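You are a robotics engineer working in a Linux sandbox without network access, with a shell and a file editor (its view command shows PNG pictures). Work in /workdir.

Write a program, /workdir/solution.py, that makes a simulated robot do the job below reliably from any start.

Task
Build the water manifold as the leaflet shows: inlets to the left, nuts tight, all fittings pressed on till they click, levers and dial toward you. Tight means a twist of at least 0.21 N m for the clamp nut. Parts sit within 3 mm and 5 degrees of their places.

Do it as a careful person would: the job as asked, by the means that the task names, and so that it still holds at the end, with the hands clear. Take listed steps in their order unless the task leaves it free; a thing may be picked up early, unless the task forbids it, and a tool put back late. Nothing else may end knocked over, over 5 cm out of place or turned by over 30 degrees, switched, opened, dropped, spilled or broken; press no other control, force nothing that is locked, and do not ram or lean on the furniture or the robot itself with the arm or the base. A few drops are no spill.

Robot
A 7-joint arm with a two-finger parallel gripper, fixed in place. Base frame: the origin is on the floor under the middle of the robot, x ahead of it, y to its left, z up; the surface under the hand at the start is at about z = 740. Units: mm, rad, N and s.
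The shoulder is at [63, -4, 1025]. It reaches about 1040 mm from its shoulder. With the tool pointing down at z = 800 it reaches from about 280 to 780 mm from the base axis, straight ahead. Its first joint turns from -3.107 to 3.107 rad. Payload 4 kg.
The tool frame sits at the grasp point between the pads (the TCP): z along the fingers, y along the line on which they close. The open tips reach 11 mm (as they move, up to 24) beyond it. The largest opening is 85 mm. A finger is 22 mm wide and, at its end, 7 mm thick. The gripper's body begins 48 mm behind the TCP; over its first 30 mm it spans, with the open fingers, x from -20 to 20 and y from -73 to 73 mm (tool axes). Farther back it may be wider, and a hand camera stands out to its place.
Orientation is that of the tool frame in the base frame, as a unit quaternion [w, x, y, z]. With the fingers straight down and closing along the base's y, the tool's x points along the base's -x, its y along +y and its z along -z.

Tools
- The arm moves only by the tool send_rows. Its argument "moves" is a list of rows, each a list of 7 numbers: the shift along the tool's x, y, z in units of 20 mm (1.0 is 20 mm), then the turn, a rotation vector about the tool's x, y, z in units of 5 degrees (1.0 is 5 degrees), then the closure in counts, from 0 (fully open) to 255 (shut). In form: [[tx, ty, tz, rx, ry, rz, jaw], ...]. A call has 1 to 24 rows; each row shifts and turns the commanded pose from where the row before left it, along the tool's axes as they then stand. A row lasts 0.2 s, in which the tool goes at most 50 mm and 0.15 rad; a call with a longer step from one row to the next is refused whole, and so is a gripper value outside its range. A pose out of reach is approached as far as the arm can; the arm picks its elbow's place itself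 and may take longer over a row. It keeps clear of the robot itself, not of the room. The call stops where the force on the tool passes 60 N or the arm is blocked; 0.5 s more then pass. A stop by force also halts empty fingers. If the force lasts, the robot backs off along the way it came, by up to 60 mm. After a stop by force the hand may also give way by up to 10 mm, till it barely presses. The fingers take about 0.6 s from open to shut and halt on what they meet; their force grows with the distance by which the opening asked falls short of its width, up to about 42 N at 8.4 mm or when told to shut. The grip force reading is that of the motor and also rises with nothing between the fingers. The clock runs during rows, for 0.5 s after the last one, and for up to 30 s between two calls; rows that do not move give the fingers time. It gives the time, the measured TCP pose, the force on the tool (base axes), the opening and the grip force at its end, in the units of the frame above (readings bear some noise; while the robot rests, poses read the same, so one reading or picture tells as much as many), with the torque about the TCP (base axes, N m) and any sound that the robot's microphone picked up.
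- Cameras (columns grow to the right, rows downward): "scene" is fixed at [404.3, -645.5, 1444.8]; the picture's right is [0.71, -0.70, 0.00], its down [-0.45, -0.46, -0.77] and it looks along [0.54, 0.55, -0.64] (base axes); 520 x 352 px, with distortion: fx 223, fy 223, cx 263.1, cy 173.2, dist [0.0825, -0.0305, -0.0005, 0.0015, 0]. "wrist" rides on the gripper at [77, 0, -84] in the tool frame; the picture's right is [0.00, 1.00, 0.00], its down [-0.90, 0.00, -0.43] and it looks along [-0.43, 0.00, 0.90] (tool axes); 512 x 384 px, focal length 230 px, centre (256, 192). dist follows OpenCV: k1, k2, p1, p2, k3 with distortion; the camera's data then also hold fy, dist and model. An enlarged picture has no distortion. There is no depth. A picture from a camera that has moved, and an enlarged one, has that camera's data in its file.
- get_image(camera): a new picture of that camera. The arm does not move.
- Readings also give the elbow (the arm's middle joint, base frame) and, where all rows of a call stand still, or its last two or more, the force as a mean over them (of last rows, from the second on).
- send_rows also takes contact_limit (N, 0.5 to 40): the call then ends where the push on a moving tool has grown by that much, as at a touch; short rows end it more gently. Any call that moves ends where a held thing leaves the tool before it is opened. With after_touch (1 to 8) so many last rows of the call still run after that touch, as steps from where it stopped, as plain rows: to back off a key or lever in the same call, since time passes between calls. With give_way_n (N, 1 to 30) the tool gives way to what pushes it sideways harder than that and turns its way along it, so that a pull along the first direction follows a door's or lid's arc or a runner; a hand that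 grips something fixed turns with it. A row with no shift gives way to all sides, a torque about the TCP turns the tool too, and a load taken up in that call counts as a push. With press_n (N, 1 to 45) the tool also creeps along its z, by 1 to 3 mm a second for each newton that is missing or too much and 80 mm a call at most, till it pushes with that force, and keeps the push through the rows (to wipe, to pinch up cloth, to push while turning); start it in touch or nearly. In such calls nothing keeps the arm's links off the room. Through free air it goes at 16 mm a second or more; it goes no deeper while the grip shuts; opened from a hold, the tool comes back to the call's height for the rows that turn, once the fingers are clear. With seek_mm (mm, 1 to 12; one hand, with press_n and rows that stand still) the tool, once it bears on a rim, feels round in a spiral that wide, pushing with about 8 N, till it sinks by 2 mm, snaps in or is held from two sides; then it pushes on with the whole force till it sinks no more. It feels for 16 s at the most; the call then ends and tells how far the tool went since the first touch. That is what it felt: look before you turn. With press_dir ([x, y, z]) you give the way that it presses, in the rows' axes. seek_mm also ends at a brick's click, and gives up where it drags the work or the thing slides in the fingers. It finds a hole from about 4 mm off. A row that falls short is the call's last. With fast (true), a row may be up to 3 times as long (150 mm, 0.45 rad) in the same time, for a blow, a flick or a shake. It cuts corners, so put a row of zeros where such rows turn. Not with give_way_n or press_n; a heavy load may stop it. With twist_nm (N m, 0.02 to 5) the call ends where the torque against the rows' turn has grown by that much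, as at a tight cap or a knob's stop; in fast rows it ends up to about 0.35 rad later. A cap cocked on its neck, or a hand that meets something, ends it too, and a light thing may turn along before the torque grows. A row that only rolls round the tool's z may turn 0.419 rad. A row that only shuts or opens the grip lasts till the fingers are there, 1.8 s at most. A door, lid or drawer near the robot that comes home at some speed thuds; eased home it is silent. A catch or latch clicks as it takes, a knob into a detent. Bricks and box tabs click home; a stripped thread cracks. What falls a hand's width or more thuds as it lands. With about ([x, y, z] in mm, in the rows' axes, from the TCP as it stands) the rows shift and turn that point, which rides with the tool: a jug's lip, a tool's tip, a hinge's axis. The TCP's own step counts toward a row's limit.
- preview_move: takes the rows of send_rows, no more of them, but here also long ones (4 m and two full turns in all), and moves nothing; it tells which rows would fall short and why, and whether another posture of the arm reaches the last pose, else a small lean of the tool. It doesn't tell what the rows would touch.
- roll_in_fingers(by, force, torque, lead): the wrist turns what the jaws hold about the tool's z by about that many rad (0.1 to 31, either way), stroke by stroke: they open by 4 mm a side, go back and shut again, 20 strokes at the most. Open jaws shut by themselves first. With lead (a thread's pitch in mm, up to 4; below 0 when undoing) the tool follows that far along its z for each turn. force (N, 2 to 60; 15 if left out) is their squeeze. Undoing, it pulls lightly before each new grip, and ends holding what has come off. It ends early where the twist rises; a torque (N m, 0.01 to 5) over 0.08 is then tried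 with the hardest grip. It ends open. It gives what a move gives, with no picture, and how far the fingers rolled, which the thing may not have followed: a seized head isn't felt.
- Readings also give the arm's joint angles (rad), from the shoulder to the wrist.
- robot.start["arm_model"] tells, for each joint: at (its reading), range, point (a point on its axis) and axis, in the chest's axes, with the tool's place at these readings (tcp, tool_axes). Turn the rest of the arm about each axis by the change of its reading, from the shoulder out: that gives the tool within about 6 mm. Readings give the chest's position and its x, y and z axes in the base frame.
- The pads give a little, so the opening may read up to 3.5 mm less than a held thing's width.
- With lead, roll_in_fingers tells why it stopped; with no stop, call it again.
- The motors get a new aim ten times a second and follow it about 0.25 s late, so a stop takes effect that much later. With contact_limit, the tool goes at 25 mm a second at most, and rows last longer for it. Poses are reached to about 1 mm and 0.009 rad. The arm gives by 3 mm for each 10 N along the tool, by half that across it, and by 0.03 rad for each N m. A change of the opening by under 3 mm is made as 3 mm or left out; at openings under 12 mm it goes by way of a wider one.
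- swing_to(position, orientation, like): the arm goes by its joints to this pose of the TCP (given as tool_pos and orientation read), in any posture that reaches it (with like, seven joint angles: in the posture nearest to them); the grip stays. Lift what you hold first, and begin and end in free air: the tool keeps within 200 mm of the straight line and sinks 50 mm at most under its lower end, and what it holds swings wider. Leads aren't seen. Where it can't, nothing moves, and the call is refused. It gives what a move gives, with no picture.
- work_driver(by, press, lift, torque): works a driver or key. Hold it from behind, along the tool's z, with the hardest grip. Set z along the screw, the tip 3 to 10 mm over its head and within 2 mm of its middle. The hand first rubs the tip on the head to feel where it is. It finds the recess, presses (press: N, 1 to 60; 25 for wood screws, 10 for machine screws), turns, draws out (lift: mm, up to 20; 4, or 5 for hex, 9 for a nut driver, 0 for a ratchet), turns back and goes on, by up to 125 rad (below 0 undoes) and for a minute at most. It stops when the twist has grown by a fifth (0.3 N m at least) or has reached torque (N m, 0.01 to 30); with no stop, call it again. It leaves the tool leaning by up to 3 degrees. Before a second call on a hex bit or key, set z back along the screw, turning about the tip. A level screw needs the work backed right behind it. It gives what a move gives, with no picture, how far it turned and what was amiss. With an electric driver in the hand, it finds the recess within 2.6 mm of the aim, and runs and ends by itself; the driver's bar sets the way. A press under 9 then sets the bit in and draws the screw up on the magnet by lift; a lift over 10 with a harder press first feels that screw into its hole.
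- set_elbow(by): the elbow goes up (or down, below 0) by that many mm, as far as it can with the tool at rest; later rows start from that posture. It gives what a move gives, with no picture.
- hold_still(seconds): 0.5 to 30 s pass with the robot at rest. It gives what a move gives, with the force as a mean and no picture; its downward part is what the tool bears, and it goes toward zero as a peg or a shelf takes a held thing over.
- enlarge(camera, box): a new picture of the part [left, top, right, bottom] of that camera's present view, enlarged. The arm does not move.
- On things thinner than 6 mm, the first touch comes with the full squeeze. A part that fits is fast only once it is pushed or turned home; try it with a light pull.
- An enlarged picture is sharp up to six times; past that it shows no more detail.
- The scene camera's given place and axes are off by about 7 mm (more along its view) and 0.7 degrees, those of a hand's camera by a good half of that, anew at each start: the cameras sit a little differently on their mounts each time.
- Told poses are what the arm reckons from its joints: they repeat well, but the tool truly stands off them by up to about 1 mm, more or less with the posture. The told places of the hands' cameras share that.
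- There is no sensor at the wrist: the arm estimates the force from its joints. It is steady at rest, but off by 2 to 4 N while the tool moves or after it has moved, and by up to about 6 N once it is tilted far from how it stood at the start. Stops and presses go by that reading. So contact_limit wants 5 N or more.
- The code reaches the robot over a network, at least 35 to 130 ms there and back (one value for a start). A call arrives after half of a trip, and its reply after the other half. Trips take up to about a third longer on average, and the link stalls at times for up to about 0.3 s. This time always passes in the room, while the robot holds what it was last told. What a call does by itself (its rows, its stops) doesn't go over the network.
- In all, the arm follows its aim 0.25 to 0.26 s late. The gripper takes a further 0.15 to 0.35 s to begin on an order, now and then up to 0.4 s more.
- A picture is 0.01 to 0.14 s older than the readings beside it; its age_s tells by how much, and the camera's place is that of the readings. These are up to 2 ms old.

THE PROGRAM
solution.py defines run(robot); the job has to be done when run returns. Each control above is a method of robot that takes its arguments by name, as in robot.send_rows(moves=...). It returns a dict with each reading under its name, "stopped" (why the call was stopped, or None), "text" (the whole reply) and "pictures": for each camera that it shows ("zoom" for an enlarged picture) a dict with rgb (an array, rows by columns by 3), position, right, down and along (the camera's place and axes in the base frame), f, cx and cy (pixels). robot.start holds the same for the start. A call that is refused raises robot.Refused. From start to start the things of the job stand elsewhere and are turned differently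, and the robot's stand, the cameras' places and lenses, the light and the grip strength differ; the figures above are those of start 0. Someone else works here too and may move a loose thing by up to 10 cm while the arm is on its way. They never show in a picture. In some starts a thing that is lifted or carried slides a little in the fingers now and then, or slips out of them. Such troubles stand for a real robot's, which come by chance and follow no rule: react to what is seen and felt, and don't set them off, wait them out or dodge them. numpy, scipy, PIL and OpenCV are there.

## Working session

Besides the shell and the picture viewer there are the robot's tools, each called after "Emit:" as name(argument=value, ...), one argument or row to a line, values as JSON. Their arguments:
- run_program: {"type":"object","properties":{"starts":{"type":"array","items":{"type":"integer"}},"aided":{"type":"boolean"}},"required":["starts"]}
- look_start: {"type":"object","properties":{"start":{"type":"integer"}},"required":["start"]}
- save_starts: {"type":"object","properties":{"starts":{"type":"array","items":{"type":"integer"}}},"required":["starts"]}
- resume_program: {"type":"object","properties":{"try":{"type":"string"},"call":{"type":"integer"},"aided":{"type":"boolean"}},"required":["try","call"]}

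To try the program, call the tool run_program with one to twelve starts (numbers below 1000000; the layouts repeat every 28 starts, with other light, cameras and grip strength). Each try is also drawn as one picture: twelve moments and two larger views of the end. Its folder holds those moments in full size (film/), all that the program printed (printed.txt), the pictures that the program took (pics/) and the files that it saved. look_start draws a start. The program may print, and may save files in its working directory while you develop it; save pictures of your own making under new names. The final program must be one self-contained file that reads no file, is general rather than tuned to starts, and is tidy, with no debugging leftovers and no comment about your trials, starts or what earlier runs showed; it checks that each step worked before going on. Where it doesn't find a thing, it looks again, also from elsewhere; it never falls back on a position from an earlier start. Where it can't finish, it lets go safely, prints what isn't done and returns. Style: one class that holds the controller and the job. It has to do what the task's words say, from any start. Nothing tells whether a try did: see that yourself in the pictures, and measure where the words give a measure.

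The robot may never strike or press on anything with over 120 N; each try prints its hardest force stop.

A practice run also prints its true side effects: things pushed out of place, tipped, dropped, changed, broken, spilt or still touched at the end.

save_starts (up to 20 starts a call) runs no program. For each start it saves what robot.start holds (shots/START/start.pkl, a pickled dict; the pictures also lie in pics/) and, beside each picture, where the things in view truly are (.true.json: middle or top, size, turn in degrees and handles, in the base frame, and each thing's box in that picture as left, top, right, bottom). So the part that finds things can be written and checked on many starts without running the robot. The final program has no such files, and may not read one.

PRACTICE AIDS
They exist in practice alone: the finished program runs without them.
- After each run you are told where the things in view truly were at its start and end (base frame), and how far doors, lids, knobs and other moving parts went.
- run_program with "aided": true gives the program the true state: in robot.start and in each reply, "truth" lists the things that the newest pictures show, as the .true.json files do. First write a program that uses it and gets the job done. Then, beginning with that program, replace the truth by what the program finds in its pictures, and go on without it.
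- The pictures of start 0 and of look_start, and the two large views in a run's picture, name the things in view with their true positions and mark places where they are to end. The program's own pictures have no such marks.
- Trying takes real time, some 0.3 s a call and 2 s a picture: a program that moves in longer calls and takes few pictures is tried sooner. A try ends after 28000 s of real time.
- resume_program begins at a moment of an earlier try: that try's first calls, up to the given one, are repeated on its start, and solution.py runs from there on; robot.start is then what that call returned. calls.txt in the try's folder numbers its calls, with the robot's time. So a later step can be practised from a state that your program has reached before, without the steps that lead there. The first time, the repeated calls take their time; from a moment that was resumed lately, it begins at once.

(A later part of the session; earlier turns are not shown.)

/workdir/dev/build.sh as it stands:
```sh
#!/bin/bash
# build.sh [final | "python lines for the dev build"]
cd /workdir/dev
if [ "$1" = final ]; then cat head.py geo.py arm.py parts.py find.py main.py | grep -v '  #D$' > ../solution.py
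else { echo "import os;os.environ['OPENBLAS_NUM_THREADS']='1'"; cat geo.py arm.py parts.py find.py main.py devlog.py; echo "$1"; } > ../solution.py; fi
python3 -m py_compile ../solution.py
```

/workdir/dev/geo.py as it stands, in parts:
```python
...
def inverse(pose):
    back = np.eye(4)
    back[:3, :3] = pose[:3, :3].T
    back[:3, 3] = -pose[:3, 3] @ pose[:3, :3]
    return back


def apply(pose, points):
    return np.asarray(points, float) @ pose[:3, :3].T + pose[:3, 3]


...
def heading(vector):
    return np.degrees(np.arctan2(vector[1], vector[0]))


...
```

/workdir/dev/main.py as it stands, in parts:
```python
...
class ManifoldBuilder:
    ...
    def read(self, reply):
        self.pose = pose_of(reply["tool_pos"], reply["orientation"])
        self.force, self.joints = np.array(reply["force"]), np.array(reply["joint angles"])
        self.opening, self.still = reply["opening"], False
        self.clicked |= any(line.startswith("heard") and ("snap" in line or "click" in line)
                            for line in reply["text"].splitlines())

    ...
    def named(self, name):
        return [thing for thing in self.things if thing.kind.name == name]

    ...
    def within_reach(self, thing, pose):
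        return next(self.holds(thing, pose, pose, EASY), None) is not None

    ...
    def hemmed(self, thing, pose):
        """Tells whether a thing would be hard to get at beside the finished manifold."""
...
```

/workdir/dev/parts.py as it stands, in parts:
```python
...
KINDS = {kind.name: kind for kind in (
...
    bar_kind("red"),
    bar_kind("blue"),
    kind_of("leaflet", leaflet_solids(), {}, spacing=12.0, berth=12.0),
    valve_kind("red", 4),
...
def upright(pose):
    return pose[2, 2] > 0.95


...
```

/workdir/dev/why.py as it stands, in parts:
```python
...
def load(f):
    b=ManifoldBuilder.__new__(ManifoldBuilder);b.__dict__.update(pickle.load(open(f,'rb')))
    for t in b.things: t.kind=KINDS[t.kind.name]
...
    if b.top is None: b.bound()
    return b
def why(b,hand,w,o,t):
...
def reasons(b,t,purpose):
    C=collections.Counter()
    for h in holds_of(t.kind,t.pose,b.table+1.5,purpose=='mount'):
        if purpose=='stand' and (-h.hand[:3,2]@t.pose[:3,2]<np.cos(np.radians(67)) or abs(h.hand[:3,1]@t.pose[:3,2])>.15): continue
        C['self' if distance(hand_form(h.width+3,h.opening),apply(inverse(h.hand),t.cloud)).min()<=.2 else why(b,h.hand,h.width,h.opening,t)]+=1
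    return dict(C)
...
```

```bash
cd /workdir; sed -n 800,1166p dev/main.py
```

```text
        """Plans, or None, that take loose parts away from the board before the fittings on it are in the way."""
        for thing in self.things if step.base != "board" and len(self.used) < 6 else ():
            if thing.loose and self.hemmed(thing, thing.pose):
                for rest in (UPRIGHT, *self.rests_of(thing.kind, thing.pose)[:2]):
                    yield self.staged(thing, thing.pose, rest, lambda pose: not self.hemmed(thing, pose))

    def plan(self, step):
        """What to do next toward a step: put a part in, stand one up, fetch one or clear the way to one."""
        parts = sorted((thing for thing in self.named(step.kind.name) if thing.loose),
                       key=lambda thing: np.linalg.norm(thing.middle - self.pose[:3, 3]))
        shifts = (self.staged(thing, thing.pose, self.rests_of(thing.kind, thing.pose)[0]) for thing in parts)
        clearings = (self.clearings(thing, step) for thing in parts)
        options = chain(self.precautions(step), self.plans_for(parts, step), *clearings, shifts)
        plan = next(filter(None, options), None)
        if plan is not None:
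            plan.pose = plan.thing.pose
            return plan
        self.doubts += 1
        if self.doubts > 2:
            raise RuntimeError(f"no {step.kind.name} can be taken from where it lies")
        for thing in parts:
            self.lose(thing)
        raise InterruptedError

    def kept(self, plan):
        """A plan, adjusted to where its thing has been seen since, or None if it no longer fits."""
        thing, hold = plan.thing, plan.hold
        middle, yaw = apply(plan.pose, thing.kind.form.middle), untwist(thing.pose @ inverse(plan.pose))[5]
        hand = shift(*thing.middle[:2]) @ turn(Z, yaw) @ shift(*-middle[:2]) @ hold.hand
        if (not any(thing is other for other in self.things) or np.linalg.norm(thing.middle - middle) > 5
                or self.burden(hand, hold.width, hold.opening, thing) > 2 * self.bearable()):
            return None
        plan.pose, hold.hand = thing.pose, hand
        return plan

    # ------------------------------------------------------------ handling

    def reach_in(self, hold):
        """Brings the open fingers down to a hold."""
        self.set_jaw(hold.opening)
        self.move(hold.hand @ shift(0, 0, -45), within=0.6)
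        self.touch(hold.hand, limit=8, stride=5)
        if self.off(hold.hand) < 4:
            self.touch(hold.hand, limit=8)
        if self.off(hold.hand) > 3:
            LOG("BLOCKED", untwist(inverse(hold.hand) @ self.pose))  #D
            self.blocked.append(hold.hand)
            raise InterruptedError

    def pick(self, thing, hold):
        self.reach_in(hold)
        self.set_jaw(0)
        LOG("pick", thing.kind.name, self.opening, untwist(inverse(hold.hand) @ self.pose))  #D
        if not -3.5 < self.opening - hold.width < 3.5:
            self.set_jaw(hold.opening)
            raise InterruptedError
        grasp = inverse(self.pose) @ thing.pose
        centre = apply(grasp, hold.centre)
        if thing.kind.long:
            across = max([*grasp[:3, :2].T, *-grasp[:3, :2].T], key=lambda axis: axis[1])
            grasp = shift(*centre) @ turn(np.cross(across, Y), np.degrees(1)) @ shift(*-centre) @ grasp
        self.held, self.hold, self.grasp = thing, hold, shift(0, -centre[1], 0) @ grasp
        self.move(shift(0, 0, 25) @ self.pose, stride=12)

    def let_go(self, opening):
        """Opens the fingers and backs off to where the camera sees the thing."""
        thing, self.held = self.held, None
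        self.place(thing, self.pose @ self.grasp)
        self.set_jaw(opening)
        hover = self.hover(self.pose)
        self.move(self.pose @ shift(0, 0, -40), stride=15)
        self.move(hover)

    def put_down(self, spot, anyhow=False):
        thing = self.held
        self.used.append(spot[:3, 3])
        self.travel(shift(0, 0, 42) @ self.setting(spot, self.grasp, self.hold))
        self.measure_grasp(self.look_at(thing.kind, self.pose @ self.grasp)[-1:])
        hand = self.setting(spot, self.grasp, self.hold)
        if self.burden(hand, self.hold.width, self.hold.opening, thing) == np.inf and not anyhow:
            raise InterruptedError
        self.move(shift(0, 0, 22) @ hand, within=1.0)
        rest = self.force
        self.touch(shift(0, 0, 4) @ hand, limit=6, stride=5)
        if self.off(hand) > 7 and not anyhow:
            raise InterruptedError
        self.touch(shift(0, 0, -0.7) @ hand, limit=6, stride=1.5)
        LOG("down", untwist(self.pose @ inverse(hand))[3:], self.pose[:3, 3] - hand[:3, 3], self.force - rest)  #D
        self.relax(rest)
        self.let_go(self.hold.opening)
        self.place(thing, spot)

    def put_aside(self):
        """Sets what the hand holds down on a free spot, in whichever way it can."""
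        thing = self.held
        spots = list(islice(self.spots(thing, thing.middle), 20))
        for rest in self.rests_of(thing.kind, self.pose @ self.grasp):
            for spot in self.set_downs(thing, self.grasp, self.hold, rest, spots):
                return self.put_down(spot, anyhow=True)
        self.put_down(thing.pose, anyhow=True)

    def shove(self, plan):
        """Moves a thing on the table with the fingertips, without lifting it."""
        hand = plan.hold.hand
        self.reach_in(plan.hold)
        self.set_jaw(plan.hold.width)
        for offset in plan.way:
            self.touch(shift(*offset) @ hand, limit=15, stride=5)
        self.set_jaw(plan.hold.opening)
        self.place(plan.thing, shift(*(self.pose[:3, 3] - hand[:3, 3] - plan.way[-1])[:2]) @ plan.end)
        hover = self.hover(self.pose)
        self.move(shift(*(-4 * unit((plan.way[-1] - plan.way[0]) * (1, 1, 0)) + 20 * Z)) @ self.pose, stride=12)
        self.move(hover)

    def aim(self, step, seat):
        """Measures the held part and what takes it in the same pictures. Gives the hand's pose with the part home."""
        base, thing = self.named(step.base)[0], self.held
        views = self.look_at(thing.kind, self.pose @ self.grasp, base.pose @ seat)
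        self.measure_grasp(views[-1:])
        pose, found = self.fit(base.kind, base.pose, views, SEATED, (3, 1.5, 1), base,
                               shift(*apply(base.pose, seat[:3, 3])))
        LOG("aim", step.kind.name, (pose @ seat)[:3, 3], (pose @ seat - base.pose @ seat)[:3, 3], found)  #D
        hand = (pose if found > 0.4 else base.pose) @ seat @ inverse(self.grasp)
        if hand[2, 2] > -0.98 or self.burden(hand, self.hold.width, round(self.hold.width + 8), thing) == np.inf:
            raise InterruptedError
        return hand

    def wiggle(self, reach):
        """Presses lightly and circles, so that what rests on a rim finds its way in."""
        angles = np.linspace(0, 4 * np.pi, 24)
        radii = reach * np.minimum(1, np.minimum(0.4 * angles, 2 * angles[::-1]))
        way = np.zeros((24, 7))
        way[:, [0, 1, 5]] = radii[:, None] * np.c_[np.cos(angles) / 20, np.sin(angles) / 20, np.sin(1.5 * angles) / 15]
        self.send(np.diff(way, axis=0) + self.jaw * np.eye(7)[6], press_n=9)

    def enter(self, step, seat):
        """Lowers the held part into or onto its seat till it meets resistance.

        Gives the hand's pose with the part home, and the force reading from before the touch."""
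        hand = self.named(step.base)[0].pose @ seat @ inverse(self.grasp)
        self.travel(shift(0, 0, step.entry + 60) @ hand)
        fitting = step.base != "board"
        needed = 2.0 if fitting or step.kind.name == "nut" else step.entry - 3.0
        for dx, dy in ((0, 0), (0, 0), (-1, 0), (0, 1), (0, -1), (1, 0), (-1, 1), (1, -1), (-1, -1), (1, 1)):
            self.move(shift(0, 0, step.entry + (55 if fitting else 12)) @ hand, stride=20, within=1.0)
            hand = self.aim(step, seat) @ shift(dx, dy)
            self.move(shift(0, 0, step.entry + 9) @ hand, stride=15, within=1.0)
            self.move(shift(0, 0, step.entry + 3) @ hand, stride=10, within=0.3)
            rest = self.force
            self.touch(shift(0, 0, -2.5) @ hand, limit=12 if fitting else 7, stride=2)
            for reach in () if fitting else (1.5, 2.5, 3.5):
                if self.pose[2, 3] > hand[2, 3] + step.entry - needed:
                    LOG("wiggle", reach, hand[2, 3] + step.entry - self.pose[2, 3], untwist(inverse(hand) @ self.pose))  #D
                    self.wiggle(reach)
            depth = hand[2, 3] + step.entry - self.pose[2, 3]
            LOG("enter", step.kind.name, (dx, dy), depth, step.entry, self.pose[:2, 3] - hand[:2, 3], self.force - rest)  #D
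            if depth > needed:
                return hand, rest
            self.move(shift(0, 0, depth + 6) @ self.pose, stride=8)
        raise InterruptedError

    def press(self, hand, rest, pivot, loads):
        """Pushes a fitting on, ever harder, and rocks it about its socket, till it clicks."""
        for most in loads:
            for _ in range(20):
                load = self.force - rest
                if self.clicked or load[2] > most:
                    break
                if self.pose[2, 3] < hand[2, 3] - 5:
                    return
                self.nudge((*(0.7 * (hand[:2, 3] - self.pose[:2, 3]) + 0.2 * load[:2]), -2.5))
            for axis in (3, 4, 5):
                LOG("press", most, axis, self.pose[2, 3] - hand[2, 3], self.force - rest, self.clicked)  #D
                if self.clicked:
                    return
                sway = np.outer((1, 1, 0, -1, -1, -1, -1, 0, 1, 1, 0), np.eye(6)[axis] / 5)
                self.send(np.c_[sway, np.full(len(sway), self.jaw)], about=[0, 0, float(pivot)])

    def push_on(self, hand, rest):
        """Presses the held fitting home and lets it go."""
        thing, opening = self.held, round(self.hold.width + 8)
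        home = hand @ self.grasp
        by_friction = thing.kind.name == "cap"
        self.press(hand, rest, self.grasp[2, 3] - 6, (24,) if by_friction else (26, 34, 42, 48))
        thing.loose = not self.clicked
        self.relax(rest)
        if not self.clicked and not by_friction:
            self.move(shift(0, 0, SOCKET_DEPTH + 30) @ hand, stride=4)
            raise InterruptedError
        self.let_go(opening)
        if not self.clicked:
            height = thing.kind.form.corners[:, 2].max()
            hand = hand_at(apply(home, (0, 0, height + fingertip(0))), heading(hand[:3, 0]))
            self.set_jaw(0)
            self.move(shift(0, 0, SOCKET_DEPTH + 3) @ hand, within=0.5)
            rest = self.force
            self.touch(hand, stride=2)
            self.press(hand, rest, fingertip(0) + height - 6, (30, 40, 48))
            thing.loose = not self.clicked
            self.relax(rest)
            self.move(shift(0, 0, HOVER) @ hand)
        self.place(thing, home)

    def tighten(self, hand, rest):
        """Runs the held nut down its stud till it is tight."""
        self.relax(rest, keep=2)
        thing, self.held = self.held, None
        home, wrist = hand @ self.grasp, self.joints[6]
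        for _ in range(8):
            reply = self.call("roll_in_fingers", by=31, lead=THREAD_LEAD, torque=NUT_TORQUE)
            LOG("roll", self.pose[2, 3] - hand[2, 3], reply["stopped"], reply["fingers rolled"])  #D
            if "torque" in (reply["stopped"] or ""):
                thing.loose = False
                break
        self.jaw = float(np.clip(3 * (85 - self.opening), 0, 255))
        self.place(thing, home)
        self.move(shift(0, 0, 25) @ self.pose, stride=12)
        self.move(shift(0, 0, HOVER - 25) @ self.pose)
        self.move(*(self.pose @ turn(Z, np.degrees(self.joints[6] - wrist) * part) for part in (0.5, 1)))

    def inspect(self, thing, step, seat):
        """Looks at a part that was put in. Gives its shift and turn from its seat, or None if it isn't there."""
        base = self.named(step.base)[0]
        views = self.look_at(thing.kind, thing.pose)
        seen, _ = self.fit(base.kind, base.pose, views, SEATED, (2, 1), base, shift(*apply(base.pose, seat[:3, 3])))
        spread = (2, 2, 2, 0.5, 0.5, 1, 0.01) if thing.kind.long else ON_SPIGOT
        turns = (0,) if thing.kind.long or thing.kind.name == "cap" else (0, 10, -10, 20, -20, 30, -30, 45, -45)
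        pose, found = max((self.fit(thing.kind, seen @ seat @ turn(Z, yaw), views[-1:], spread, skip=thing) for yaw in turns),
                          key=lambda fit: fit[1])
        error = inverse(seen @ seat) @ pose
        LOG("inspect", thing.kind.name, untwist(error), found)  #D
        if found < 0.4:
            return None
        self.place(thing, base.pose @ seat @ error)
        return untwist(error)

    def true_up(self, thing, step, within):
        """Turns a valve on its spigot till its lever is within so many degrees of facing the robot."""
        for _ in range(4):
            error = self.inspect(thing, step, step.seat)
            hold = next(self.holds(thing, thing.pose), None)
            if error is None or hold is None or abs(error[5]) < within:
                return
            self.set_jaw(hold.opening)
            self.travel(self.hover(hold.hand))
            self.move(hold.hand @ shift(0, 0, -45), within=0.6)
            self.touch(hold.hand @ shift(0, 0, -1), limit=8, stride=5)
            self.set_jaw(0)
            self.move(self.pose @ turn(Z, error[5]))
            self.set_jaw(hold.opening)
            self.move(self.pose @ shift(0, 0, -HOVER), stride=20)

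    def put_in(self, step, seat):
        """Puts the held part in, makes it fast and checks that it sits as it should."""
        thing, self.clicked = self.held, False
        hand, rest = self.enter(step, seat)
        if step.base != "board":
            self.push_on(hand, rest)
        elif thing.kind.name == "nut":
            self.tighten(hand, rest)
        else:
            self.relax(rest)
            self.let_go(round(self.hold.width + 8))
        if "valve" in thing.kind.name and not thing.loose:
            self.true_up(thing, step, 2.2)
            return
        error = self.inspect(thing, step, seat)
        if thing.kind.long and error is not None and np.abs(error[:3]).max() < 2.8 and np.abs(error[3:]).max() < 3:
            thing.loose = False
            self.place(thing, self.named(step.base)[0].pose @ seat @ twist(error * (1, 1, 0, 0, 0, 1)))

    def seated(self, step):
        """The part that a step has put in, or None."""
        home = apply(self.named(step.base)[0].pose, step.seat[:3, 3])
        return next((thing for thing in self.named(step.kind.name)
                     if not thing.loose and np.linalg.norm(thing.pose[:3, 3] - home) < 20), None)

    def advance(self, step):
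        """Does the next thing toward a step. Tells whether the step was found done."""
        if self.seated(step):
            return True
        plan = None
        for attempt in range(6):
            self.seek(step.kind)
            plan = attempt > 1 and self.kept(plan) or self.plan(step)
            hover = self.hover(plan.hold.hand)
            DEV.plan(self, plan)  #D
            if self.still and plan.thing.seen is self.plain and self.off(hover) < 15:
                break
            if self.off(hover) > 10:
                self.set_jaw(max(self.opening, plan.hold.opening))
                self.travel(hover)
            self.watch(plan.thing)
        else:
            raise InterruptedError
        if plan.seat is None and plan.spot is None:
            self.shove(plan)
        else:
            self.pick(plan.thing, plan.hold)
            DEV.drop(self, step, plan)  #D
            if plan.seat is None:
                self.put_down(plan.spot)
            else:
                self.put_in(step, plan.seat)
        return False

    def back_away(self):
        """Gets the hand out from among the things after a move went wrong."""
        if self.pose[2, 3] < self.table + 150:
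            way = shift(0, 0, 60) @ self.pose if self.held else self.pose @ shift(0, 0, -70)
            with suppress(InterruptedError):
                self.move(way, stride=15)

    def persist(self, action, times):
        """Repeats an action till it tells of success, and backs away whenever it goes wrong."""
        for _ in range(times):
            try:
                if self.held:
                    self.put_aside()
                if action():
                    return True
            except (InterruptedError, self.robot.Refused):
                DEV.trouble()  #D
                self.back_away()
        return False

    def do_step(self, step):
        self.used, self.blocked, self.doubts = [], [], 0
        if not self.persist(partial(self.advance, step), 24):
            raise RuntimeError(f"the {step.kind.name} would not go in")

    def review(self):
        """Takes a last look at each lever, as the valves turn freely on their spigots."""
        for step in STEPS:
            valve = self.seated(step)
            if valve and "valve" in step.kind.name:
                self.travel(hand_at(apply(valve.pose, (0, 0, 60 + HOVER)), heading(valve.pose[:3, 0]) - 90))
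                self.true_up(valve, step, 3.0)
        return True

    def withdraw(self):
        self.travel(turn(Z, 15) @ hand_at((480, 0, SURVEY_HEIGHT), 0, 25))
        return True

    def build(self):
        done = 0
        try:
            if not self.persist(self.take_stock, 3):
                raise RuntimeError("the table could not be surveyed")
            for step in STEPS:
                DEV.step(self, [s is step for s in STEPS].index(True))  #D
                if DEV.stress and DEV.tolerant(self, step): continue  #D
                self.do_step(step)
                done += 1
            self.persist(self.review, 2)
        except RuntimeError as trouble:
            DEV.trouble()  #D
            print(f"Not finished: {trouble}. Still to be put in:", ", ".join(step.kind.name for step in STEPS[done:]))
        if not self.persist(self.withdraw, 3) and self.held:
            with suppress(InterruptedError, self.robot.Refused):
                self.touch(shift(0, 0, self.table - self.pose[2, 3]) @ self.pose, stride=15)
                self.let_go(self.hold.opening)


def run(robot):
    ManifoldBuilder(robot).build()
    DEV.end()  #D
```

```bash
cd /workdir; cat dev/t3.py dev/why.py; cat /tmp/layouts.txt
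```

```text
import pickle,time,os,sys
exec(open('/workdir/dev/why.py').read())
def dry(f):
    b=ManifoldBuilder.__new__(ManifoldBuilder);b.__dict__.update(pickle.load(open(f,'rb')))
    for t in b.things: t.kind=KINDS[t.kind.name]
    B=b.named('board')[0]
    if B.pose[0,0]<0: b.place(B,B.pose@turn(Z,180))
    b.bound();b.used=[];b.blocked=[];b.doubts=0;b.last={};b.joints=np.zeros(7);b.pose=turn(Z,15)@hand_at((570,0,1110),0,25);n=[0];b.joints=joints_for(b.arm,b.pose)
    H=[]
    def move(*p,**k):
        b.pose=p[-1];n[0]+=len(p);q=joints_for(b.arm,b.pose);b.joints=q if q is not None else np.zeros(7)
        if b.held and not upright(b.held.pose): H.append(max(apply(x@b.grasp,b.held.kind.form.middle)[2] for x in p)-b.table)
    b.call=lambda c,**k:(H.append(999),move(pose_of(k["position"],k["orientation"]))) if c=="swing_to" else 0;b.move=move;out=[];t0=time.process_time();worst=0
    for st in STEPS:
        o='';b.used=[];b.doubts=0
        try:
            for it in range(8):
                t=time.process_time();p=b.plan(st);worst=max(worst,time.process_time()-t);b.opening=40
                b.travel(b.hover(p.hold.hand));th=p.thing;was=upright(th.pose)
                if p.seat is None and p.spot is None: o+='R';b.place(th,p.end);continue
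                b.held,b.hold,b.grasp,b.opening=th,p.hold,inverse(p.hold.hand)@th.pose,p.hold.width
                L=shift(0,0,25)@p.hold.hand;move(L);H.pop() if b.held and not upright(b.held.pose) else 0
                b.used+=[p.spot[:3,3]] if p.seat is None else [];goal=p.spot if p.seat is None else b.named(st.base)[0].pose@p.seat
                b.travel(shift(0,0,42 if p.seat is None else 80)@b.setting(goal,b.grasp,b.hold));b.place(th,goal);b.held=None;move(b.hover(goal@inverse(b.grasp)))
                if p.seat is not None: th.loose=False;o+='m';break
                o+='x' if th.kind is not st.kind else 's' if upright(goal) and not was else 'F' if p.hold.width==58 else 'f'
        except (RuntimeError,InterruptedError) as e: o+='!'+repr(e)[:22];b.held=None
        out.append(o)
        if o[-1]!='m':
            pickle.dump({k:v for k,v in b.__dict__.items() if k not in("move","call")},open('/tmp/fail_%s.pkl'%f.split('/')[-2],'wb'))
            for t in b.named(st.kind.name):
                if t.loose: print('  ',t.kind.name,t.middle.round(),round(heading(t.pose[:3,2 if not upright(t.pose) else 0])),[reasons(b,t,q) for q in ('mount','fetch')])
            break
    print(f.split('/')[-2],' '.join(out),'cpu %.0f worst %.1f rows %d'%(time.process_time()-t0,worst,n[0]),np.percentile(H or [0],(10,50,90,100)).round())
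for f in sys.argv[1:]: dry(f)
import pickle,time,os,sys,collections
exec(open('/workdir/solution.py').read());os.chdir('/tmp');DEV.draw=False
def load(f):
    b=ManifoldBuilder.__new__(ManifoldBuilder);b.__dict__.update(pickle.load(open(f,'rb')))
    for t in b.things: t.kind=KINDS[t.kind.name]
    b.last={};b.used=[];b.blocked=[];b.doubts=0;b.last={}
    if b.top is None: b.bound()
    return b
def why(b,hand,w,o,t):
    hover=hand@shift(0,0,-HOVER);f=hand_form(w,o);c=apply(hand,f.corners)
    for n,p in (('ik',hand),('ikhover',hover),('iklift',shift(0,0,25)@hand)):
        if joints_for(b.arm,p) is None: return n
    if c[f.corners[:,2]<-40,2].min()-b.table<12: return 'body'
    if np.max(c[:,:2]@b.room[:,:2].T+b.room[:,2])>115: return 'outside'
    for n,p,m in (('gap',hand,2),('gaphover',hover,12)):
        for x in b.things:
            if x is not t and b.gap(f,p,[y for y in b.things if y is not x])<m: return n+':'+x.kind.name
    return 'ok%.0f'%b.burden(hand,w,o,t)
def reasons(b,t,purpose):
    C=collections.Counter()
    for h in holds_of(t.kind,t.pose,b.table+1.5,purpose=='mount'):
        if purpose=='stand' and (-h.hand[:3,2]@t.pose[:3,2]<np.cos(np.radians(67)) or abs(h.hand[:3,1]@t.pose[:3,2])>.15): continue
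        C['self' if distance(hand_form(h.width+3,h.opening),apply(inverse(h.hand),t.cloud)).min()<=.2 else why(b,h.hand,h.width,h.opening,t)]+=1
    return dict(C)
def cases(f):
    with open(f,'rb') as h:
        while True:
            try: tag,n,st,k=pickle.load(h)
            except EOFError: return
            b=ManifoldBuilder.__new__(ManifoldBuilder);b.__dict__.update(st)
            for t in b.things+b.lost: t.kind=KINDS[t.kind];b.place(t,t.pose)
            b.__dict__.setdefault('last',{t.kind.name:t.pose for t in b.lost} or {'blue bar':b.named('board')[0].pose})
            for v in k['views']: v.rgb=cv2.imdecode(v.rgb,1);v.clear=cv2.imdecode(v.clear,0);v.tones=tones_of(v.rgb,v.grey)
            yield tag,n,b,k
def recs(f):
    with open(f,'rb') as h:
        while True:
            try: yield pickle.load(h)
            except EOFError: return
/workdir/runs/029_start56/state0.pkl /workdir/runs/029_start57/state0.pkl /workdir/runs/029_start58/state0.pkl /workdir/runs/029_start59/state0.pkl /workdir/runs/032_start60/state0.pkl /workdir/runs/032_start61/state0.pkl /workdir/runs/032_start62/state0.pkl /workdir/runs/032_start63/state0.pkl /workdir/runs/032_start64/state0.pkl /workdir/runs/032_start65/state0.pkl /workdir/runs/032_start66/state0.pkl /workdir/runs/032_start67/state0.pkl /workdir/runs/032_start68/state0.pkl /workdir/runs/032_start69/state0.pkl /workdir/runs/032_start70/state0.pkl /workdir/runs/032_start71/state0.pkl /workdir/runs/027_start16/state0.pkl /workdir/runs/027_start17/state0.pkl /workdir/runs/027_start18/state0.pkl /workdir/runs/024_start19/state0.pkl /workdir/runs/029_start48/state0.pkl /workdir/runs/029_start49/state0.pkl /workdir/runs/029_start50/state0.pkl /workdir/runs/029_start51/state0.pkl /workdir/runs/029_start52/state0.pkl /workdir/runs/029_start53/state0.pkl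 /workdir/runs/029_start54/state0.pkl /workdir/runs/029_start55/state0.pkl
```

```bash
cd /workdir; dev/build.sh; time timeout 400 python3 dev/t3.py /workdir/runs/029_start56/state0.pkl 2>&1 | tail -20
```

```text
029_start56 m m m m m m xsm sm sm sm m m sm sm sm Fsm !InterruptedError() cpu 37 worst 4.2 rows 1188 [ 71.  81. 130. 183.]
real	0m38.522s
user	0m38.121s
sys	0m0.164s
```

```bash
cd /workdir; cat dev/parts.py; cat dev/devlog.py
```

```text
# ---------------------------------------------------------------- the things of the job

PITCH = 44.0            # between the spigots of a bar
SPIGOT_TOP = 45.0       # over the underside of a bar
SOCKET_DEPTH = 16.0     # of a fitting that has clicked home
BOARD_HALF = (75, 180)
BOARD_TOP = 10.0        # this and the next four: over the table
SADDLE_FLOOR = 23.8
POST_TOP = 45.5
STRAP_SEAT = 49.8
STUD_TOP = 75.0
UPRIGHT = np.eye(4)


def board_solids():
    solids = [block("wood", (-75, 75), (-180, 180), (0, BOARD_TOP))]
    for side in (1, -1):
        at, wide = shift(0, 150 * side), (-10, 10)
        upright = at @ turn(X, 90)
        middle = [(-26, 23.3), (26, 23.3), (26, 42), (24, POST_TOP), (-24, POST_TOP), (-26, 42)]
        solids += [block("black", (-70, 70), wide, (BOARD_TOP, 23.3), at), prism("black", middle, *wide, at=upright),
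                   rod("steel", 4, POST_TOP, STUD_TOP, at=at)]
        for end in (1, -1):
            post = np.array([(54, 23.3), (70, 23.3), (70, POST_TOP), (56, POST_TOP), (54, 42)]) * (end, 1)
            solids += [prism("black", post, *wide, at=upright),
                       rod("steel", 2.8, POST_TOP, 58.5, at=at @ shift(62 * end), sides=16),
                       rod("steel", 3.6, BOARD_TOP, 10.8, at=shift(66 * end, 171 * side), sides=16)]
    return solids


def spigot_at(index):
    """The top of a bar's spigot, counted from the inlet."""
    return shift(0, (2.5 - index) * PITCH, SPIGOT_TOP)


def bar_solids(colour):
    inlet = shift(0, 0, 13) @ turn(X, -90)
    solids = [block(colour, (-12.5, 12.5), (-168, 168), (0, 25.6)), rod("brass", 11.4, 168, 176, at=inlet, sides=6),
              rod("brass", 8.7, 176, 194, at=inlet)]
    solids += [block(colour, (-16, 16), (133.3 * end, 138.5 * end), (0.5, 25.5)) for end in (1, -1)]
    for at in map(spigot_at, range(6)):
        solids += [rod("red" if colour == "red" else "copper", 7.3, -19.4, -1, at=at), rod("copper", 7.3, -1, 0, 0.87, at),
                   rod("black", 5.5, 0, 0.1, at=at)]
    return solids


# A bar with its row of spigots filled in.
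BAR_BULK = shape([block("none", (-12, 12), (-168, 168), (0, 25)), block("none", (-7, 7), (-118, 118), (0, SPIGOT_TOP))])


def valve_solids(colour):
    return [rod(colour, 12.5, 0, 15.8), rod("brass", 12.5, 15.8, 18.8), rod(colour, 12.5, 18.8, 35.7),
            rod(colour, 12.5, 35.7, 38, 0.83), rod(colour, 5, 38, 41), rod("brass", 6.4, 41, 53),
            rod("brass", 6.4, 53, 58, 0.85), rod("brass", 4.2, 11, 18.8, at=shift(0, 0, 29) @ turn(Y, -90)),
            block(colour, (-24.6, -18.8), (-4.3, 4.3), (17.7, 40.1))]


def gauge_solids():
    dial = shift(0, 0, 47) @ turn(Y, -90)
    return [rod("black", 12.4, 0, 21), rod("brass", 6, 21, 28, sides=6), rod("black", 20, -8.7, 8.7, at=dial),
            rod("white", 17, 8.7, 8.75, at=dial)]


def strap_solids():
    holes = [rod("hole", radius, 10, 10.05, at=shift(x)) for x, radius in ((0, 4.7), (62, 3.6), (-62, 3.6))]
    return [block("steel", (-72, 72), (-11, 11), (0, 10))] + holes


def nut_solids():
    section = [turn(Z, 60 * k)[:2, :2] @ (14.3, side) for k in range(6) for side in (-6, 6)]
    return [prism("black", section, 0, 18)]


def cap_solids():
    return [rod("white", 12.5, 0, 23.7), rod("white", 12.5, 23.7, 26, 0.84), rod("hole", 7.5, -0.05, 0)]


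def leaflet_solids():
    return [block("paper", (0, 3), (-210, 210), (0, 297), at=turn(Y, 24))]


def cloud_of(form, spacing):
    """Points that cover a shape: its edges, and its faces as seen from the six sides."""
    lengths = np.linalg.norm(form.ends[:, 1] - form.ends[:, 0], axis=1)
    points = [np.linspace(*ends, int(length / spacing) + 2) for ends, length in zip(form.ends, lengths)]
    low, high = form.corners.min(0), form.corners.max(0)
    for axis in range(3):
        lines = [np.arange(low[k], high[k], spacing) if k != axis else [form.middle[k]] for k in range(3)]
        sheet = np.stack(np.meshgrid(*lines), -1).reshape(-1, 3)
        for eye in form.middle + 1e4 * np.outer((1, -1), np.eye(3)[axis]):
            hit, depth = cast(form, eye, sheet - eye)
            points.append(eye + (sheet - eye)[hit >= 0] * depth[hit >= 0, None])
    points = np.vstack(points)
    return points[np.unique(np.round(points / (0.7 * spacing)), axis=0, return_index=True)[1]]


def pinch(centre, axis, width, depths, around=False, final=False, cost=0.0):
    """A place for the pads. They close along the axis, or anywhere around it. depths: how far the tips go past the
    centre, at least and at most. A final pinch is one by which the thing can be put in."""
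    return Record(centre=centre, axis=axis, width=width, depths=depths, around=around, final=final, cost=cost)


def lying(height, middle, pitch, roll):
    """A fitting on its side, its top toward x."""
    return shift(0, 0, height) @ turn(Y, pitch) @ turn(Z, roll) @ shift(0, 0, -middle)


def kind_of(name, solids, keys, pinches=(), usual=(UPRIGHT,), upset=(), period=360, count=1, spacing=3.0, berth=0.0,
            needs=1.05):
    """keys weigh the paints that give a thing away, and needs is the rating at which it counts as found; usual and
    upset are the ways in which it rests as laid out and after a fall; berth is the extra room that the hand leaves it."""
    form = shape(solids)
    return Record(name=name, form=form, keys=keys, pinches=pinches, usual=usual, rests=[*usual, *upset], period=period,
                  count=count, cloud=cloud_of(form, spacing), berth=berth, needs=needs, long=form.radius > 60)


def bar_kind(colour):
    pinches = [pinch((0, y, 13), X, 25.5, (-3, depth), final=True, cost=abs(y) / 8 + (9 - depth) / 6)
               for y in (0, 25, -25) for depth in (9, 4, -1)]
    pinches += [pinch((0, y, 12.8), Z, 25.6, (-4, depth), cost=2 + abs(y) / 15 + (9 - depth) / 6)
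                for y in (0, PITCH, -PITCH) for depth in (9, 2, -4)]
    pinches += [pinch((0, y, 39.5), Y, 14.6, (2, 6), cost=5) for y in (PITCH / 2, -PITCH / 2)]
    return kind_of(f"{colour} bar", bar_solids(colour), {colour: 0.55, "brass": 0.15}, pinches,
                   upset=[lying(14.5, 13, 90, roll) for roll in (0, 180)], needs=1.0)


def valve_kind(colour, count):
    pinches = [pinch((0, 0, 50), Z, 13, (10.5, 10.5), around=True, final=True),
               pinch((0, 0, 52.5), Z, 13, (4, 7), around=True), pinch((0, 0, 50), Z, 13, (1, 2), around=True, cost=2),
               pinch((0, 0, 4), Z, 25, (4, 9), around=True, cost=1), pinch((0, 0, 4), Z, 25, (1, 1), around=True, cost=4),
               pinch((0, 0, 29), Z, 58, (2, 9), cost=-1), pinch((0, 0, 29), Z, 58, (-2, -1), cost=3)]
    usual = [lying(12.5, 29, 90, roll) for roll in (108.5, -108.5)]
    return kind_of(f"{colour} valve", valve_solids(colour), {colour: 0.5, "brass": 0.2}, pinches, usual, [UPRIGHT],
                   count=count)


KINDS = {kind.name: kind for kind in (
    kind_of("board", board_solids(), dict(wood=0.55, black=0.2), period=180, spacing=4.0, needs=0.9),
    bar_kind("red"),
    bar_kind("blue"),
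    kind_of("leaflet", leaflet_solids(), {}, spacing=12.0, berth=12.0),
    valve_kind("red", 4),
    valve_kind("blue", 5),
    kind_of("gauge", gauge_solids(), dict(black=0.55, brass=0.1), usual=[lying(11.3, 33.5, 94.4, 180)],
            upset=[lying(11.3, 33.5, 94.4, 0), UPRIGHT], pinches=[
        pinch((0, 0, 40), X, 17.4, (17.5, 17.5), final=True), pinch((0, 0, 47), X, 40, (-2, 6), around=True),
        pinch((0, 0, 10), Z, 24.8, (2, 5), around=True, cost=2), pinch((0, 0, 33.5), Z, 67, (-2, 8), cost=2)]),
    kind_of("nut", nut_solids(), dict(black=0.55), period=60, count=2, upset=[lying(15.5, 9, 90, 0)], pinches=[
        pinch((0, 0, 9), Z, 31, (-3, 3), around=True, final=True), pinch((0, 0, 12), Z, 31, (0, 1), around=True, cost=1)]),
    kind_of("cap", cap_solids(), dict(white=0.4), period=10, count=2,
            upset=[lying(12.5, 13, 90, 0), lying(13, 13, 180, 0)], pinches=[
        pinch((0, 0, 13), Z, 25, (1, 5), around=True, final=True)]),
    kind_of("strap", strap_solids(), dict(hole=0.35), period=180, count=2, pinches=[
        pinch((x, 0, 5), Y, 22, (-7, 3.5), final=True, cost=abs(x) / 10) for x in (0, 20, -20)]),
)}


def step_of(name, base, seat, entry):
    """One part of the build: its seat on the thing that takes it, and how far above the seat the two first meet."""
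    return Record(kind=KINDS[name], base=base, seat=seat, entry=entry)


def fittings(name, bar, spigots):
    return [step_of(name, bar, spigot_at(index) @ shift(0, 0, -SOCKET_DEPTH), SOCKET_DEPTH) for index in spigots]


# The leaflet's steps. On the board x points away from the robot and y to its left.
STEPS = [step_of("red bar", "board", shift(40, 0, SADDLE_FLOOR), POST_TOP - SADDLE_FLOOR),
         step_of("blue bar", "board", shift(-40, 0, SADDLE_FLOOR), POST_TOP - SADDLE_FLOOR),
         *(step_of("strap", "board", shift(0, y, STRAP_SEAT), STUD_TOP - STRAP_SEAT) for y in (150, -150)),
         *(step_of("nut", "board", shift(0, y, STRAP_SEAT + 10), STUD_TOP - STRAP_SEAT - 10) for y in (150, -150)),
         *fittings("red valve", "red bar", (0, 1, 3, 4)),
         *fittings("cap", "red bar", (2, 5)),
         *fittings("blue valve", "blue bar", (0, 1, 2, 4, 5)),
         *fittings("gauge", "blue bar", (3,))]


@lru_cache(maxsize=None)
def hand_form(inner, opening):
    """The room that the hand takes as it comes along its z, with what the pads sweep from the opening down to inner."""
    tip, half, rear = fingertip(opening), opening / 2, -200
    swing = heading((half - 4.9, tip + 32.3)) - heading((37.6, 43.3))
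    out, up = (30.6, -83.4) + turn(Z, swing)[:2, :2] @ (31.5, -3.8)
    link = [(half + 2, tip - 6), (half + 7, tip - 6), (half + 30, tip - 46), (half + 32.5, tip - 51), (out + 5, up + 5),
            (out + 7, up), (out + 7, rear), (half + 2, rear)]
    link = np.array(link)[ConvexHull(link).vertices]
    solids = [rod("black", 47, -330, -92, sides=8), block("black", (-62, -20), (-21, 21), (rear, -85)),
              block("black", (20, 104), (-16, 16), (rear, -77)), block("black", (40, 80), (-46, 46), (rear, -138)),
              block("black", (-20, 20), (-half - 20, half + 20), (-92, -48))]
    for side in (1, -1):
        solids += [block("black", (-11, 11), (side * inner / 2, side * (half + 7.3)), (tip - 38, fingertip(inner))),
                   prism("black", link * (side, 1), -13, 13, at=turn(Z, 90) @ turn(X, 90)),
                   block("black", (-20, 20), (side * (half + 2), side * (half + 16)), (-48, tip - 38))]
    return shape(solids)


def upright(pose):
    return pose[2, 2] > 0.95


def holds_of(kind, pose, lowest, final):
    """The ways in which the hand could take a thing from above, with the fingertips no lower than a height."""
    for grip in kind.pinches:
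        if final and not (grip.final and upright(pose)):
            continue
        centre, axis = apply(pose, grip.centre), pose[:3, :3] @ grip.axis
        if grip.around and abs(axis[2]) > 0.9:
            yaws = [(heading(pose[:3, 1]) + 90 + a, 0.5 * abs(np.sin(np.radians(a)))) for a in range(0, 360, 15)]
        elif grip.around or abs(axis[2]) < 0.2:
            yaws = [(heading(axis) + a + (0 if grip.around else 90), 0.0) for a in (0, 180)]
        else:
            continue
        for lean in (0,) if final else (0, 15, -15, 25, -25, 35, -35, 45, 55):
            room = (centre[2] - lowest - 11 * abs(np.sin(np.radians(lean)))) / np.cos(np.radians(lean))
            if room >= grip.depths[0]:
                onward = shift(0, 0, min(room, grip.depths[1]) - fingertip(grip.width))
                for yaw, askew in yaws:
                    hand = hand_at(centre, yaw, lean) @ onward
                    for spare, cost in ((15, 0.0), (7, 1.0)):
                        yield Record(hand=hand, width=grip.width, opening=min(round(grip.width + spare), 85),
                                     centre=grip.centre, cost=grip.cost + askew + cost)
import os,time,pickle,traceback,sys
cv2.setNumThreads(1)
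def _fmt(x):
    if isinstance(x,(float,np.floating)): return '%.2f'%x
    if isinstance(x,np.ndarray): return '['+' '.join('%.1f'%v for v in x.ravel())+']'
    if isinstance(x,(list,tuple)): return '('+' '.join(_fmt(v) for v in x)+')'
    return str(x)
def LOG(*a):
    with open('log.txt','a') as f: f.write('#%d %ds p%d '%(DEV.n,DEV.t,DEV.pics)+' '.join(_fmt(x) for x in a)+'\n')
class DEV:
    n=0;t=0;pics=0;t0=time.time();fits=0;charts=0;troubles=0;stop_at=99;draw=True
    known=('t','tool_pos','orientation','force','ft_torque','opening','finger_force','joint angles','elbow','chest position','chest axes','mean force','fingers rolled','strokes')
    def call(s,control,args,reply):
        DEV.n+=1;DEV.t=reply.get('t',DEV.t)
        r={k:v for k,v in reply.items() if k!='pictures'}
        r['pictures']={k:{**p,'rgb':cv2.imencode('.png',p['rgb'])[1]} for k,p in (reply.get('pictures') or {}).items() if control in('get_image','enlarge')}
        if r['pictures']: DEV.pics+=1
        if DEV.n==1: pickle.dump(s.robot.start,open('rec.pkl','wb'))
        with open('rec.pkl','ab') as f: pickle.dump((control,args,r),f)
        heard=[l for l in reply.get('text','').splitlines() if l.startswith('heard')]
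        if heard or (reply.get('stopped') and 'contact_limit' not in args and control!='roll_in_fingers'): LOG('  >',control,reply['stopped'],heard,s.force)
    def fit(s,kind,pose,views,values,found):
        if not DEV.draw: return
        v=views[-1];line=outline(kind.form,inverse(v.pose)@pose,v,s.hiders(v,kind.form,pose,None) if 0 else ())
        im=v.rgb.copy()
        for p in line.pixels: cv2.circle(im,tuple(np.round(p*16).astype(int)),8,(0,255,0),-1,cv2.LINE_8,4)
        cv2.putText(im,'%s %.2f #%d'%(kind.name,found,DEV.n),(4,14),0,.5,(255,255,0))
        os.makedirs('fits',exist_ok=True);DEV.fits+=1
        cv2.imwrite('fits/%04d_%03d_%s_%02d.jpg'%(DEV.n,DEV.fits,kind.name.replace(' ',''),found*100),im[...,::-1])
    def chart(s,ch):
        t=ch.tones;im=np.clip(150*np.exp(t[...,:1])*(1+np.dstack([1.5*t[...,1]-t[...,2],-1.5*t[...,1]-t[...,2],2*t[...,2]])),0,255).astype('u1').copy()
        cv2.drawContours(im,cv2.findContours((~ch.free&(ch.source>=0)).astype('u1'),0,1)[0],-1,(0,255,0),1)
        DEV.charts+=1;cv2.imwrite('chart%d.jpg'%DEV.charts,im[...,::-1])
    def plan(s,p):
        h=p.hold.hand;LOG('plan',p.thing.kind.name,p.thing.middle,'mount' if p.seat is not None else 'rake' if p.spot is None else ('to',p.spot[:3,3],'up' if upright(p.spot) else 'lying'),'yaw %d lean %d'%(heading(h[:3,1])+90,np.degrees(np.arccos(min(1,-h[2,2])))),'w',p.hold.opening,'q',s.joints[[2,4,5,6]])
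    stress=0;rng=None;dropped=0
    kinds=('bar',);span=(-60,90)
    def drop(s,step,plan):
        if DEV.rng is None: DEV.rng=np.random.default_rng(int(abs(s.named('board')[0].pose[1,3])*1000))
        r=DEV.rng;t=s.held
        if DEV.dropped>=1 or plan.seat is None or not any(k in t.kind.name for k in DEV.kinds) or r.random()>DEV.stress: return
        DEV.dropped+=1;B=s.named('board')[0].pose;hand=s.named(step.base)[0].pose@plan.seat@inverse(s.grasp)
        side=unit((s.pose[:3,3]-hand[:3,3])*(1,1,0));goal=shift(0,0,s.table+(137 if 'bar' in t.kind.name else 150)-hand[2,3])@hand
        at=r.uniform(*DEV.span);goal=shift(*((at+35)*side))@goal@turn(Z,r.uniform(-4,4))
        for h in range(0,100,20):
            g=shift(0,0,h)@goal
            if joints_for(s.arm,g) is not None and s.room_at(g)>12 and s.room_at(shift(*(-70*side))@g)>12: break
        else: return
        s.travel(g);s.held=None;s.jaw=3*(85-s.hold.width-5.);s.move(shift(*(-70*side))@g,stride=25)
        s.call('hold_still',seconds=1);s.place(t,s.pose@s.grasp);s.lose(t);LOG('FORCED',t.kind.name,at,apply(inverse(B),t.middle))
        raise InterruptedError
    def tolerant(s,step):
        DEV.dropped=0
        try: s.do_step(step)
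        except RuntimeError:
            DEV.trouble()
            if 'bar' in step.kind.name: raise
        return True
    def trouble():
        DEV.troubles+=1;LOG('TROUBLE',repr(sys.exc_info()[1])[:200],[(f.name,f.lineno) for f in traceback.extract_tb(sys.exc_info()[2])][-4:])
    def step(s,i):
        LOG('== step',i,STEPS[i].kind.name,'cpu',time.process_time())
        pickle.dump({**{k:v for k,v in s.__dict__.items() if k not in('robot','plain')},'things':[Record(**{**t.__dict__,'seen':None}) for t in s.things]},open('state%d.pkl'%i,'wb'))
        if i>=DEV.stop_at: raise RuntimeError('dev stop')
    def end():
        LOG('end');print('troubles',DEV.troubles,'calls',DEV.n,'t',int(DEV.t),'cpu',int(time.process_time()),'wall',int(time.time()-DEV.t0))
```

```bash
cd /workdir; cat > /tmp/f56.py <<'E'
exec(open('/workdir/dev/why.py').read())
import traceback
b=load('/tmp/fail_029_start56.pkl')
B=b.named('board')[0]
print('board',B.pose[:3,3],heading(B.pose[:3,0]))
for t in b.things+b.lost: print(t.kind.name,t.loose,t.middle.round(),apply(inverse(B.pose),t.middle).round(),upright(t.pose), round(heading(t.pose[:3,2])))
for t in b.lost:
    t.kind=KINDS[t.kind.name]
    b.things.append(t)
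    print([reasons(b,t,q) for q in ('mount','fetch','stand')])
    print('hemmed',b.hemmed(t,t.pose),'reach',b.within_reach(t,t.pose))
b0=load('/workdir/runs/029_start56/state0.pkl')
for t in b0.things: print(t.kind.name,t.loose,t.middle.round(),apply(inverse(B.pose),t.middle).round(),upright(t.pose), round(heading(t.pose[:3,2])))
E
timeout 200 python3 /tmp/f56.py
```

```text
board [460.16972597  50.54056574 739.86364908] 0.021583360602752164
board False [460.  51. 777.] [ 0.  0. 38.] True -61
red bar False [500.  64. 786.] [40. 13. 46.] True -61
blue bar False [420.  64. 786.] [-40.  13.  46.] True -61
leaflet False [824. -27. 872.] [364. -77. 132.] True 2
red valve False [494.  29. 822.] [ 34. -22.  82.] True -61
red valve False [494. 161. 822.] [ 34. 110.  82.] True -61
red valve False [494. -15. 822.] [ 34. -66.  82.] True -61
red valve False [494. 117. 822.] [34. 66. 82.] True -61
blue valve False [414. 117. 822.] [-46.  66.  82.] True -61
blue valve False [414.  73. 822.] [-46.  22.  82.] True -61
blue valve False [414. -15. 822.] [-46. -66.  82.] True -61
gauge True [ 372. -134.  751.] [ -88. -184.   11.] False -81
nut False [460. 201. 809.] [  0. 150.  69.] True -61
nut False [460. -99. 809.] [   0. -150.   69.] True -61
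cap False [500. -59. 806.] [  40. -110.   66.] True -61
cap False [500.  73. 806.] [40. 22. 66.] True -61
strap False [460. 201. 795.] [  0. 150.  55.] True -61
strap False [460. -99. 795.] [   0. -150.   55.] True -61
blue valve False [414. 161. 822.] [-46. 110.  82.] True -61
board False [460.  51. 777.] [ 0.  0. 38.] True -61
red bar True [625.  57. 762.] [165.   6.  23.] True -154
blue bar True [569.  53. 762.] [109.   2.  23.] True -151
leaflet False [824. -27. 872.] [364. -77. 132.] True 2
red valve True [711. 468. 750.] [251. 418.  10.] False -89
red valve True [675. 139. 750.] [215.  88.  10.] False 93
red valve True [681. 542. 751.] [221. 492.  11.] False -144
red valve True [452. 433. 751.] [ -8. 382.  11.] False -102
blue valve True [692. -18. 750.] [232. -69.  11.] False 169
blue valve True [ 476. -381.  750.] [  16. -431.   10.] False 177
blue valve True [ 458. -199.  750.] [  -3. -250.   11.] False 91
gauge True [ 372. -134.  751.] [ -88. -184.   11.] False -81
nut True [ 589. -362.  749.] [ 129. -413.    9.] True -161
nut True [382. 410. 749.] [-78. 360.   9.] True 173
cap True [321. 276. 753.] [-139.  226.   13.] True 175
cap True [320. 155. 753.] [-140.  105.   13.] True -174
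strap True [ 577. -200.  745.] [ 116. -250.    5.] True 55
strap True [579. 359. 745.] [119. 309.   5.] True -118
blue valve True [364. -72. 750.] [ -97. -122.   11.] False -101
```

```bash
cd /workdir; grep -n "find blue valve\|== step\|TROUBLE" runs/029_start56/log.txt | head -40; cat runs/029_start56/printed.txt | tail -5
```

```text
7:#40 65s p20 find blue valve ((1.39 89) (1.35 90) (1.32 90) (1.01 90) (0.96 89) (0.77 90) (0.72 90))
12:#69 96s p38 find blue valve ((1.09 89) (1.02 89) (0.67 90) (0.58 90) (0.54 89))
13:#69 96s p38 == step 0 red bar cpu 10.25
22:#96 141s p41 == step 1 blue bar cpu 11.18
30:#118 171s p44 == step 2 strap cpu 11.74
38:#146 209s p50 == step 3 strap cpu 12.24
46:#177 254s p56 == step 4 nut cpu 12.69
57:#206 472s p62 == step 5 nut cpu 13.36
68:#233 688s p68 == step 6 red valve cpu 14.10
84:#299 781s p80 == step 7 red valve cpu 15.79
99:#356 867s p90 == step 8 red valve cpu 17.20
115:#417 952s p100 == step 9 red valve cpu 18.36
130:#473 1029s p110 == step 10 cap cpu 19.59
140:#505 1071s p116 == step 11 cap cpu 20.93
150:#536 1114s p122 == step 12 blue valve cpu 22.03
165:#596 1201s p132 == step 13 blue valve cpu 23.78
180:#658 1293s p142 == step 14 blue valve cpu 25.79
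200:#733 1406s p156 == step 15 blue valve cpu 31.37
220:#807 1522s p170 == step 16 blue valve cpu 34.21
221:#831 1549s p185 find blue valve ((1.08 89) (1.06 105) (0.69 90) (0.67 0) (0.65 104) (0.56 90) (0.49 0))
229:#857 1595s p191 find blue valve ((1.57 89) (1.41 89) (1.16 91) (1.00 92) (0.63 89) (0.52 99) (0.41 0))
243:#913 1682s p199 == step 17 gauge cpu 42.89
troubles 0 calls 1001 t 1793 cpu 46 wall 1627
```

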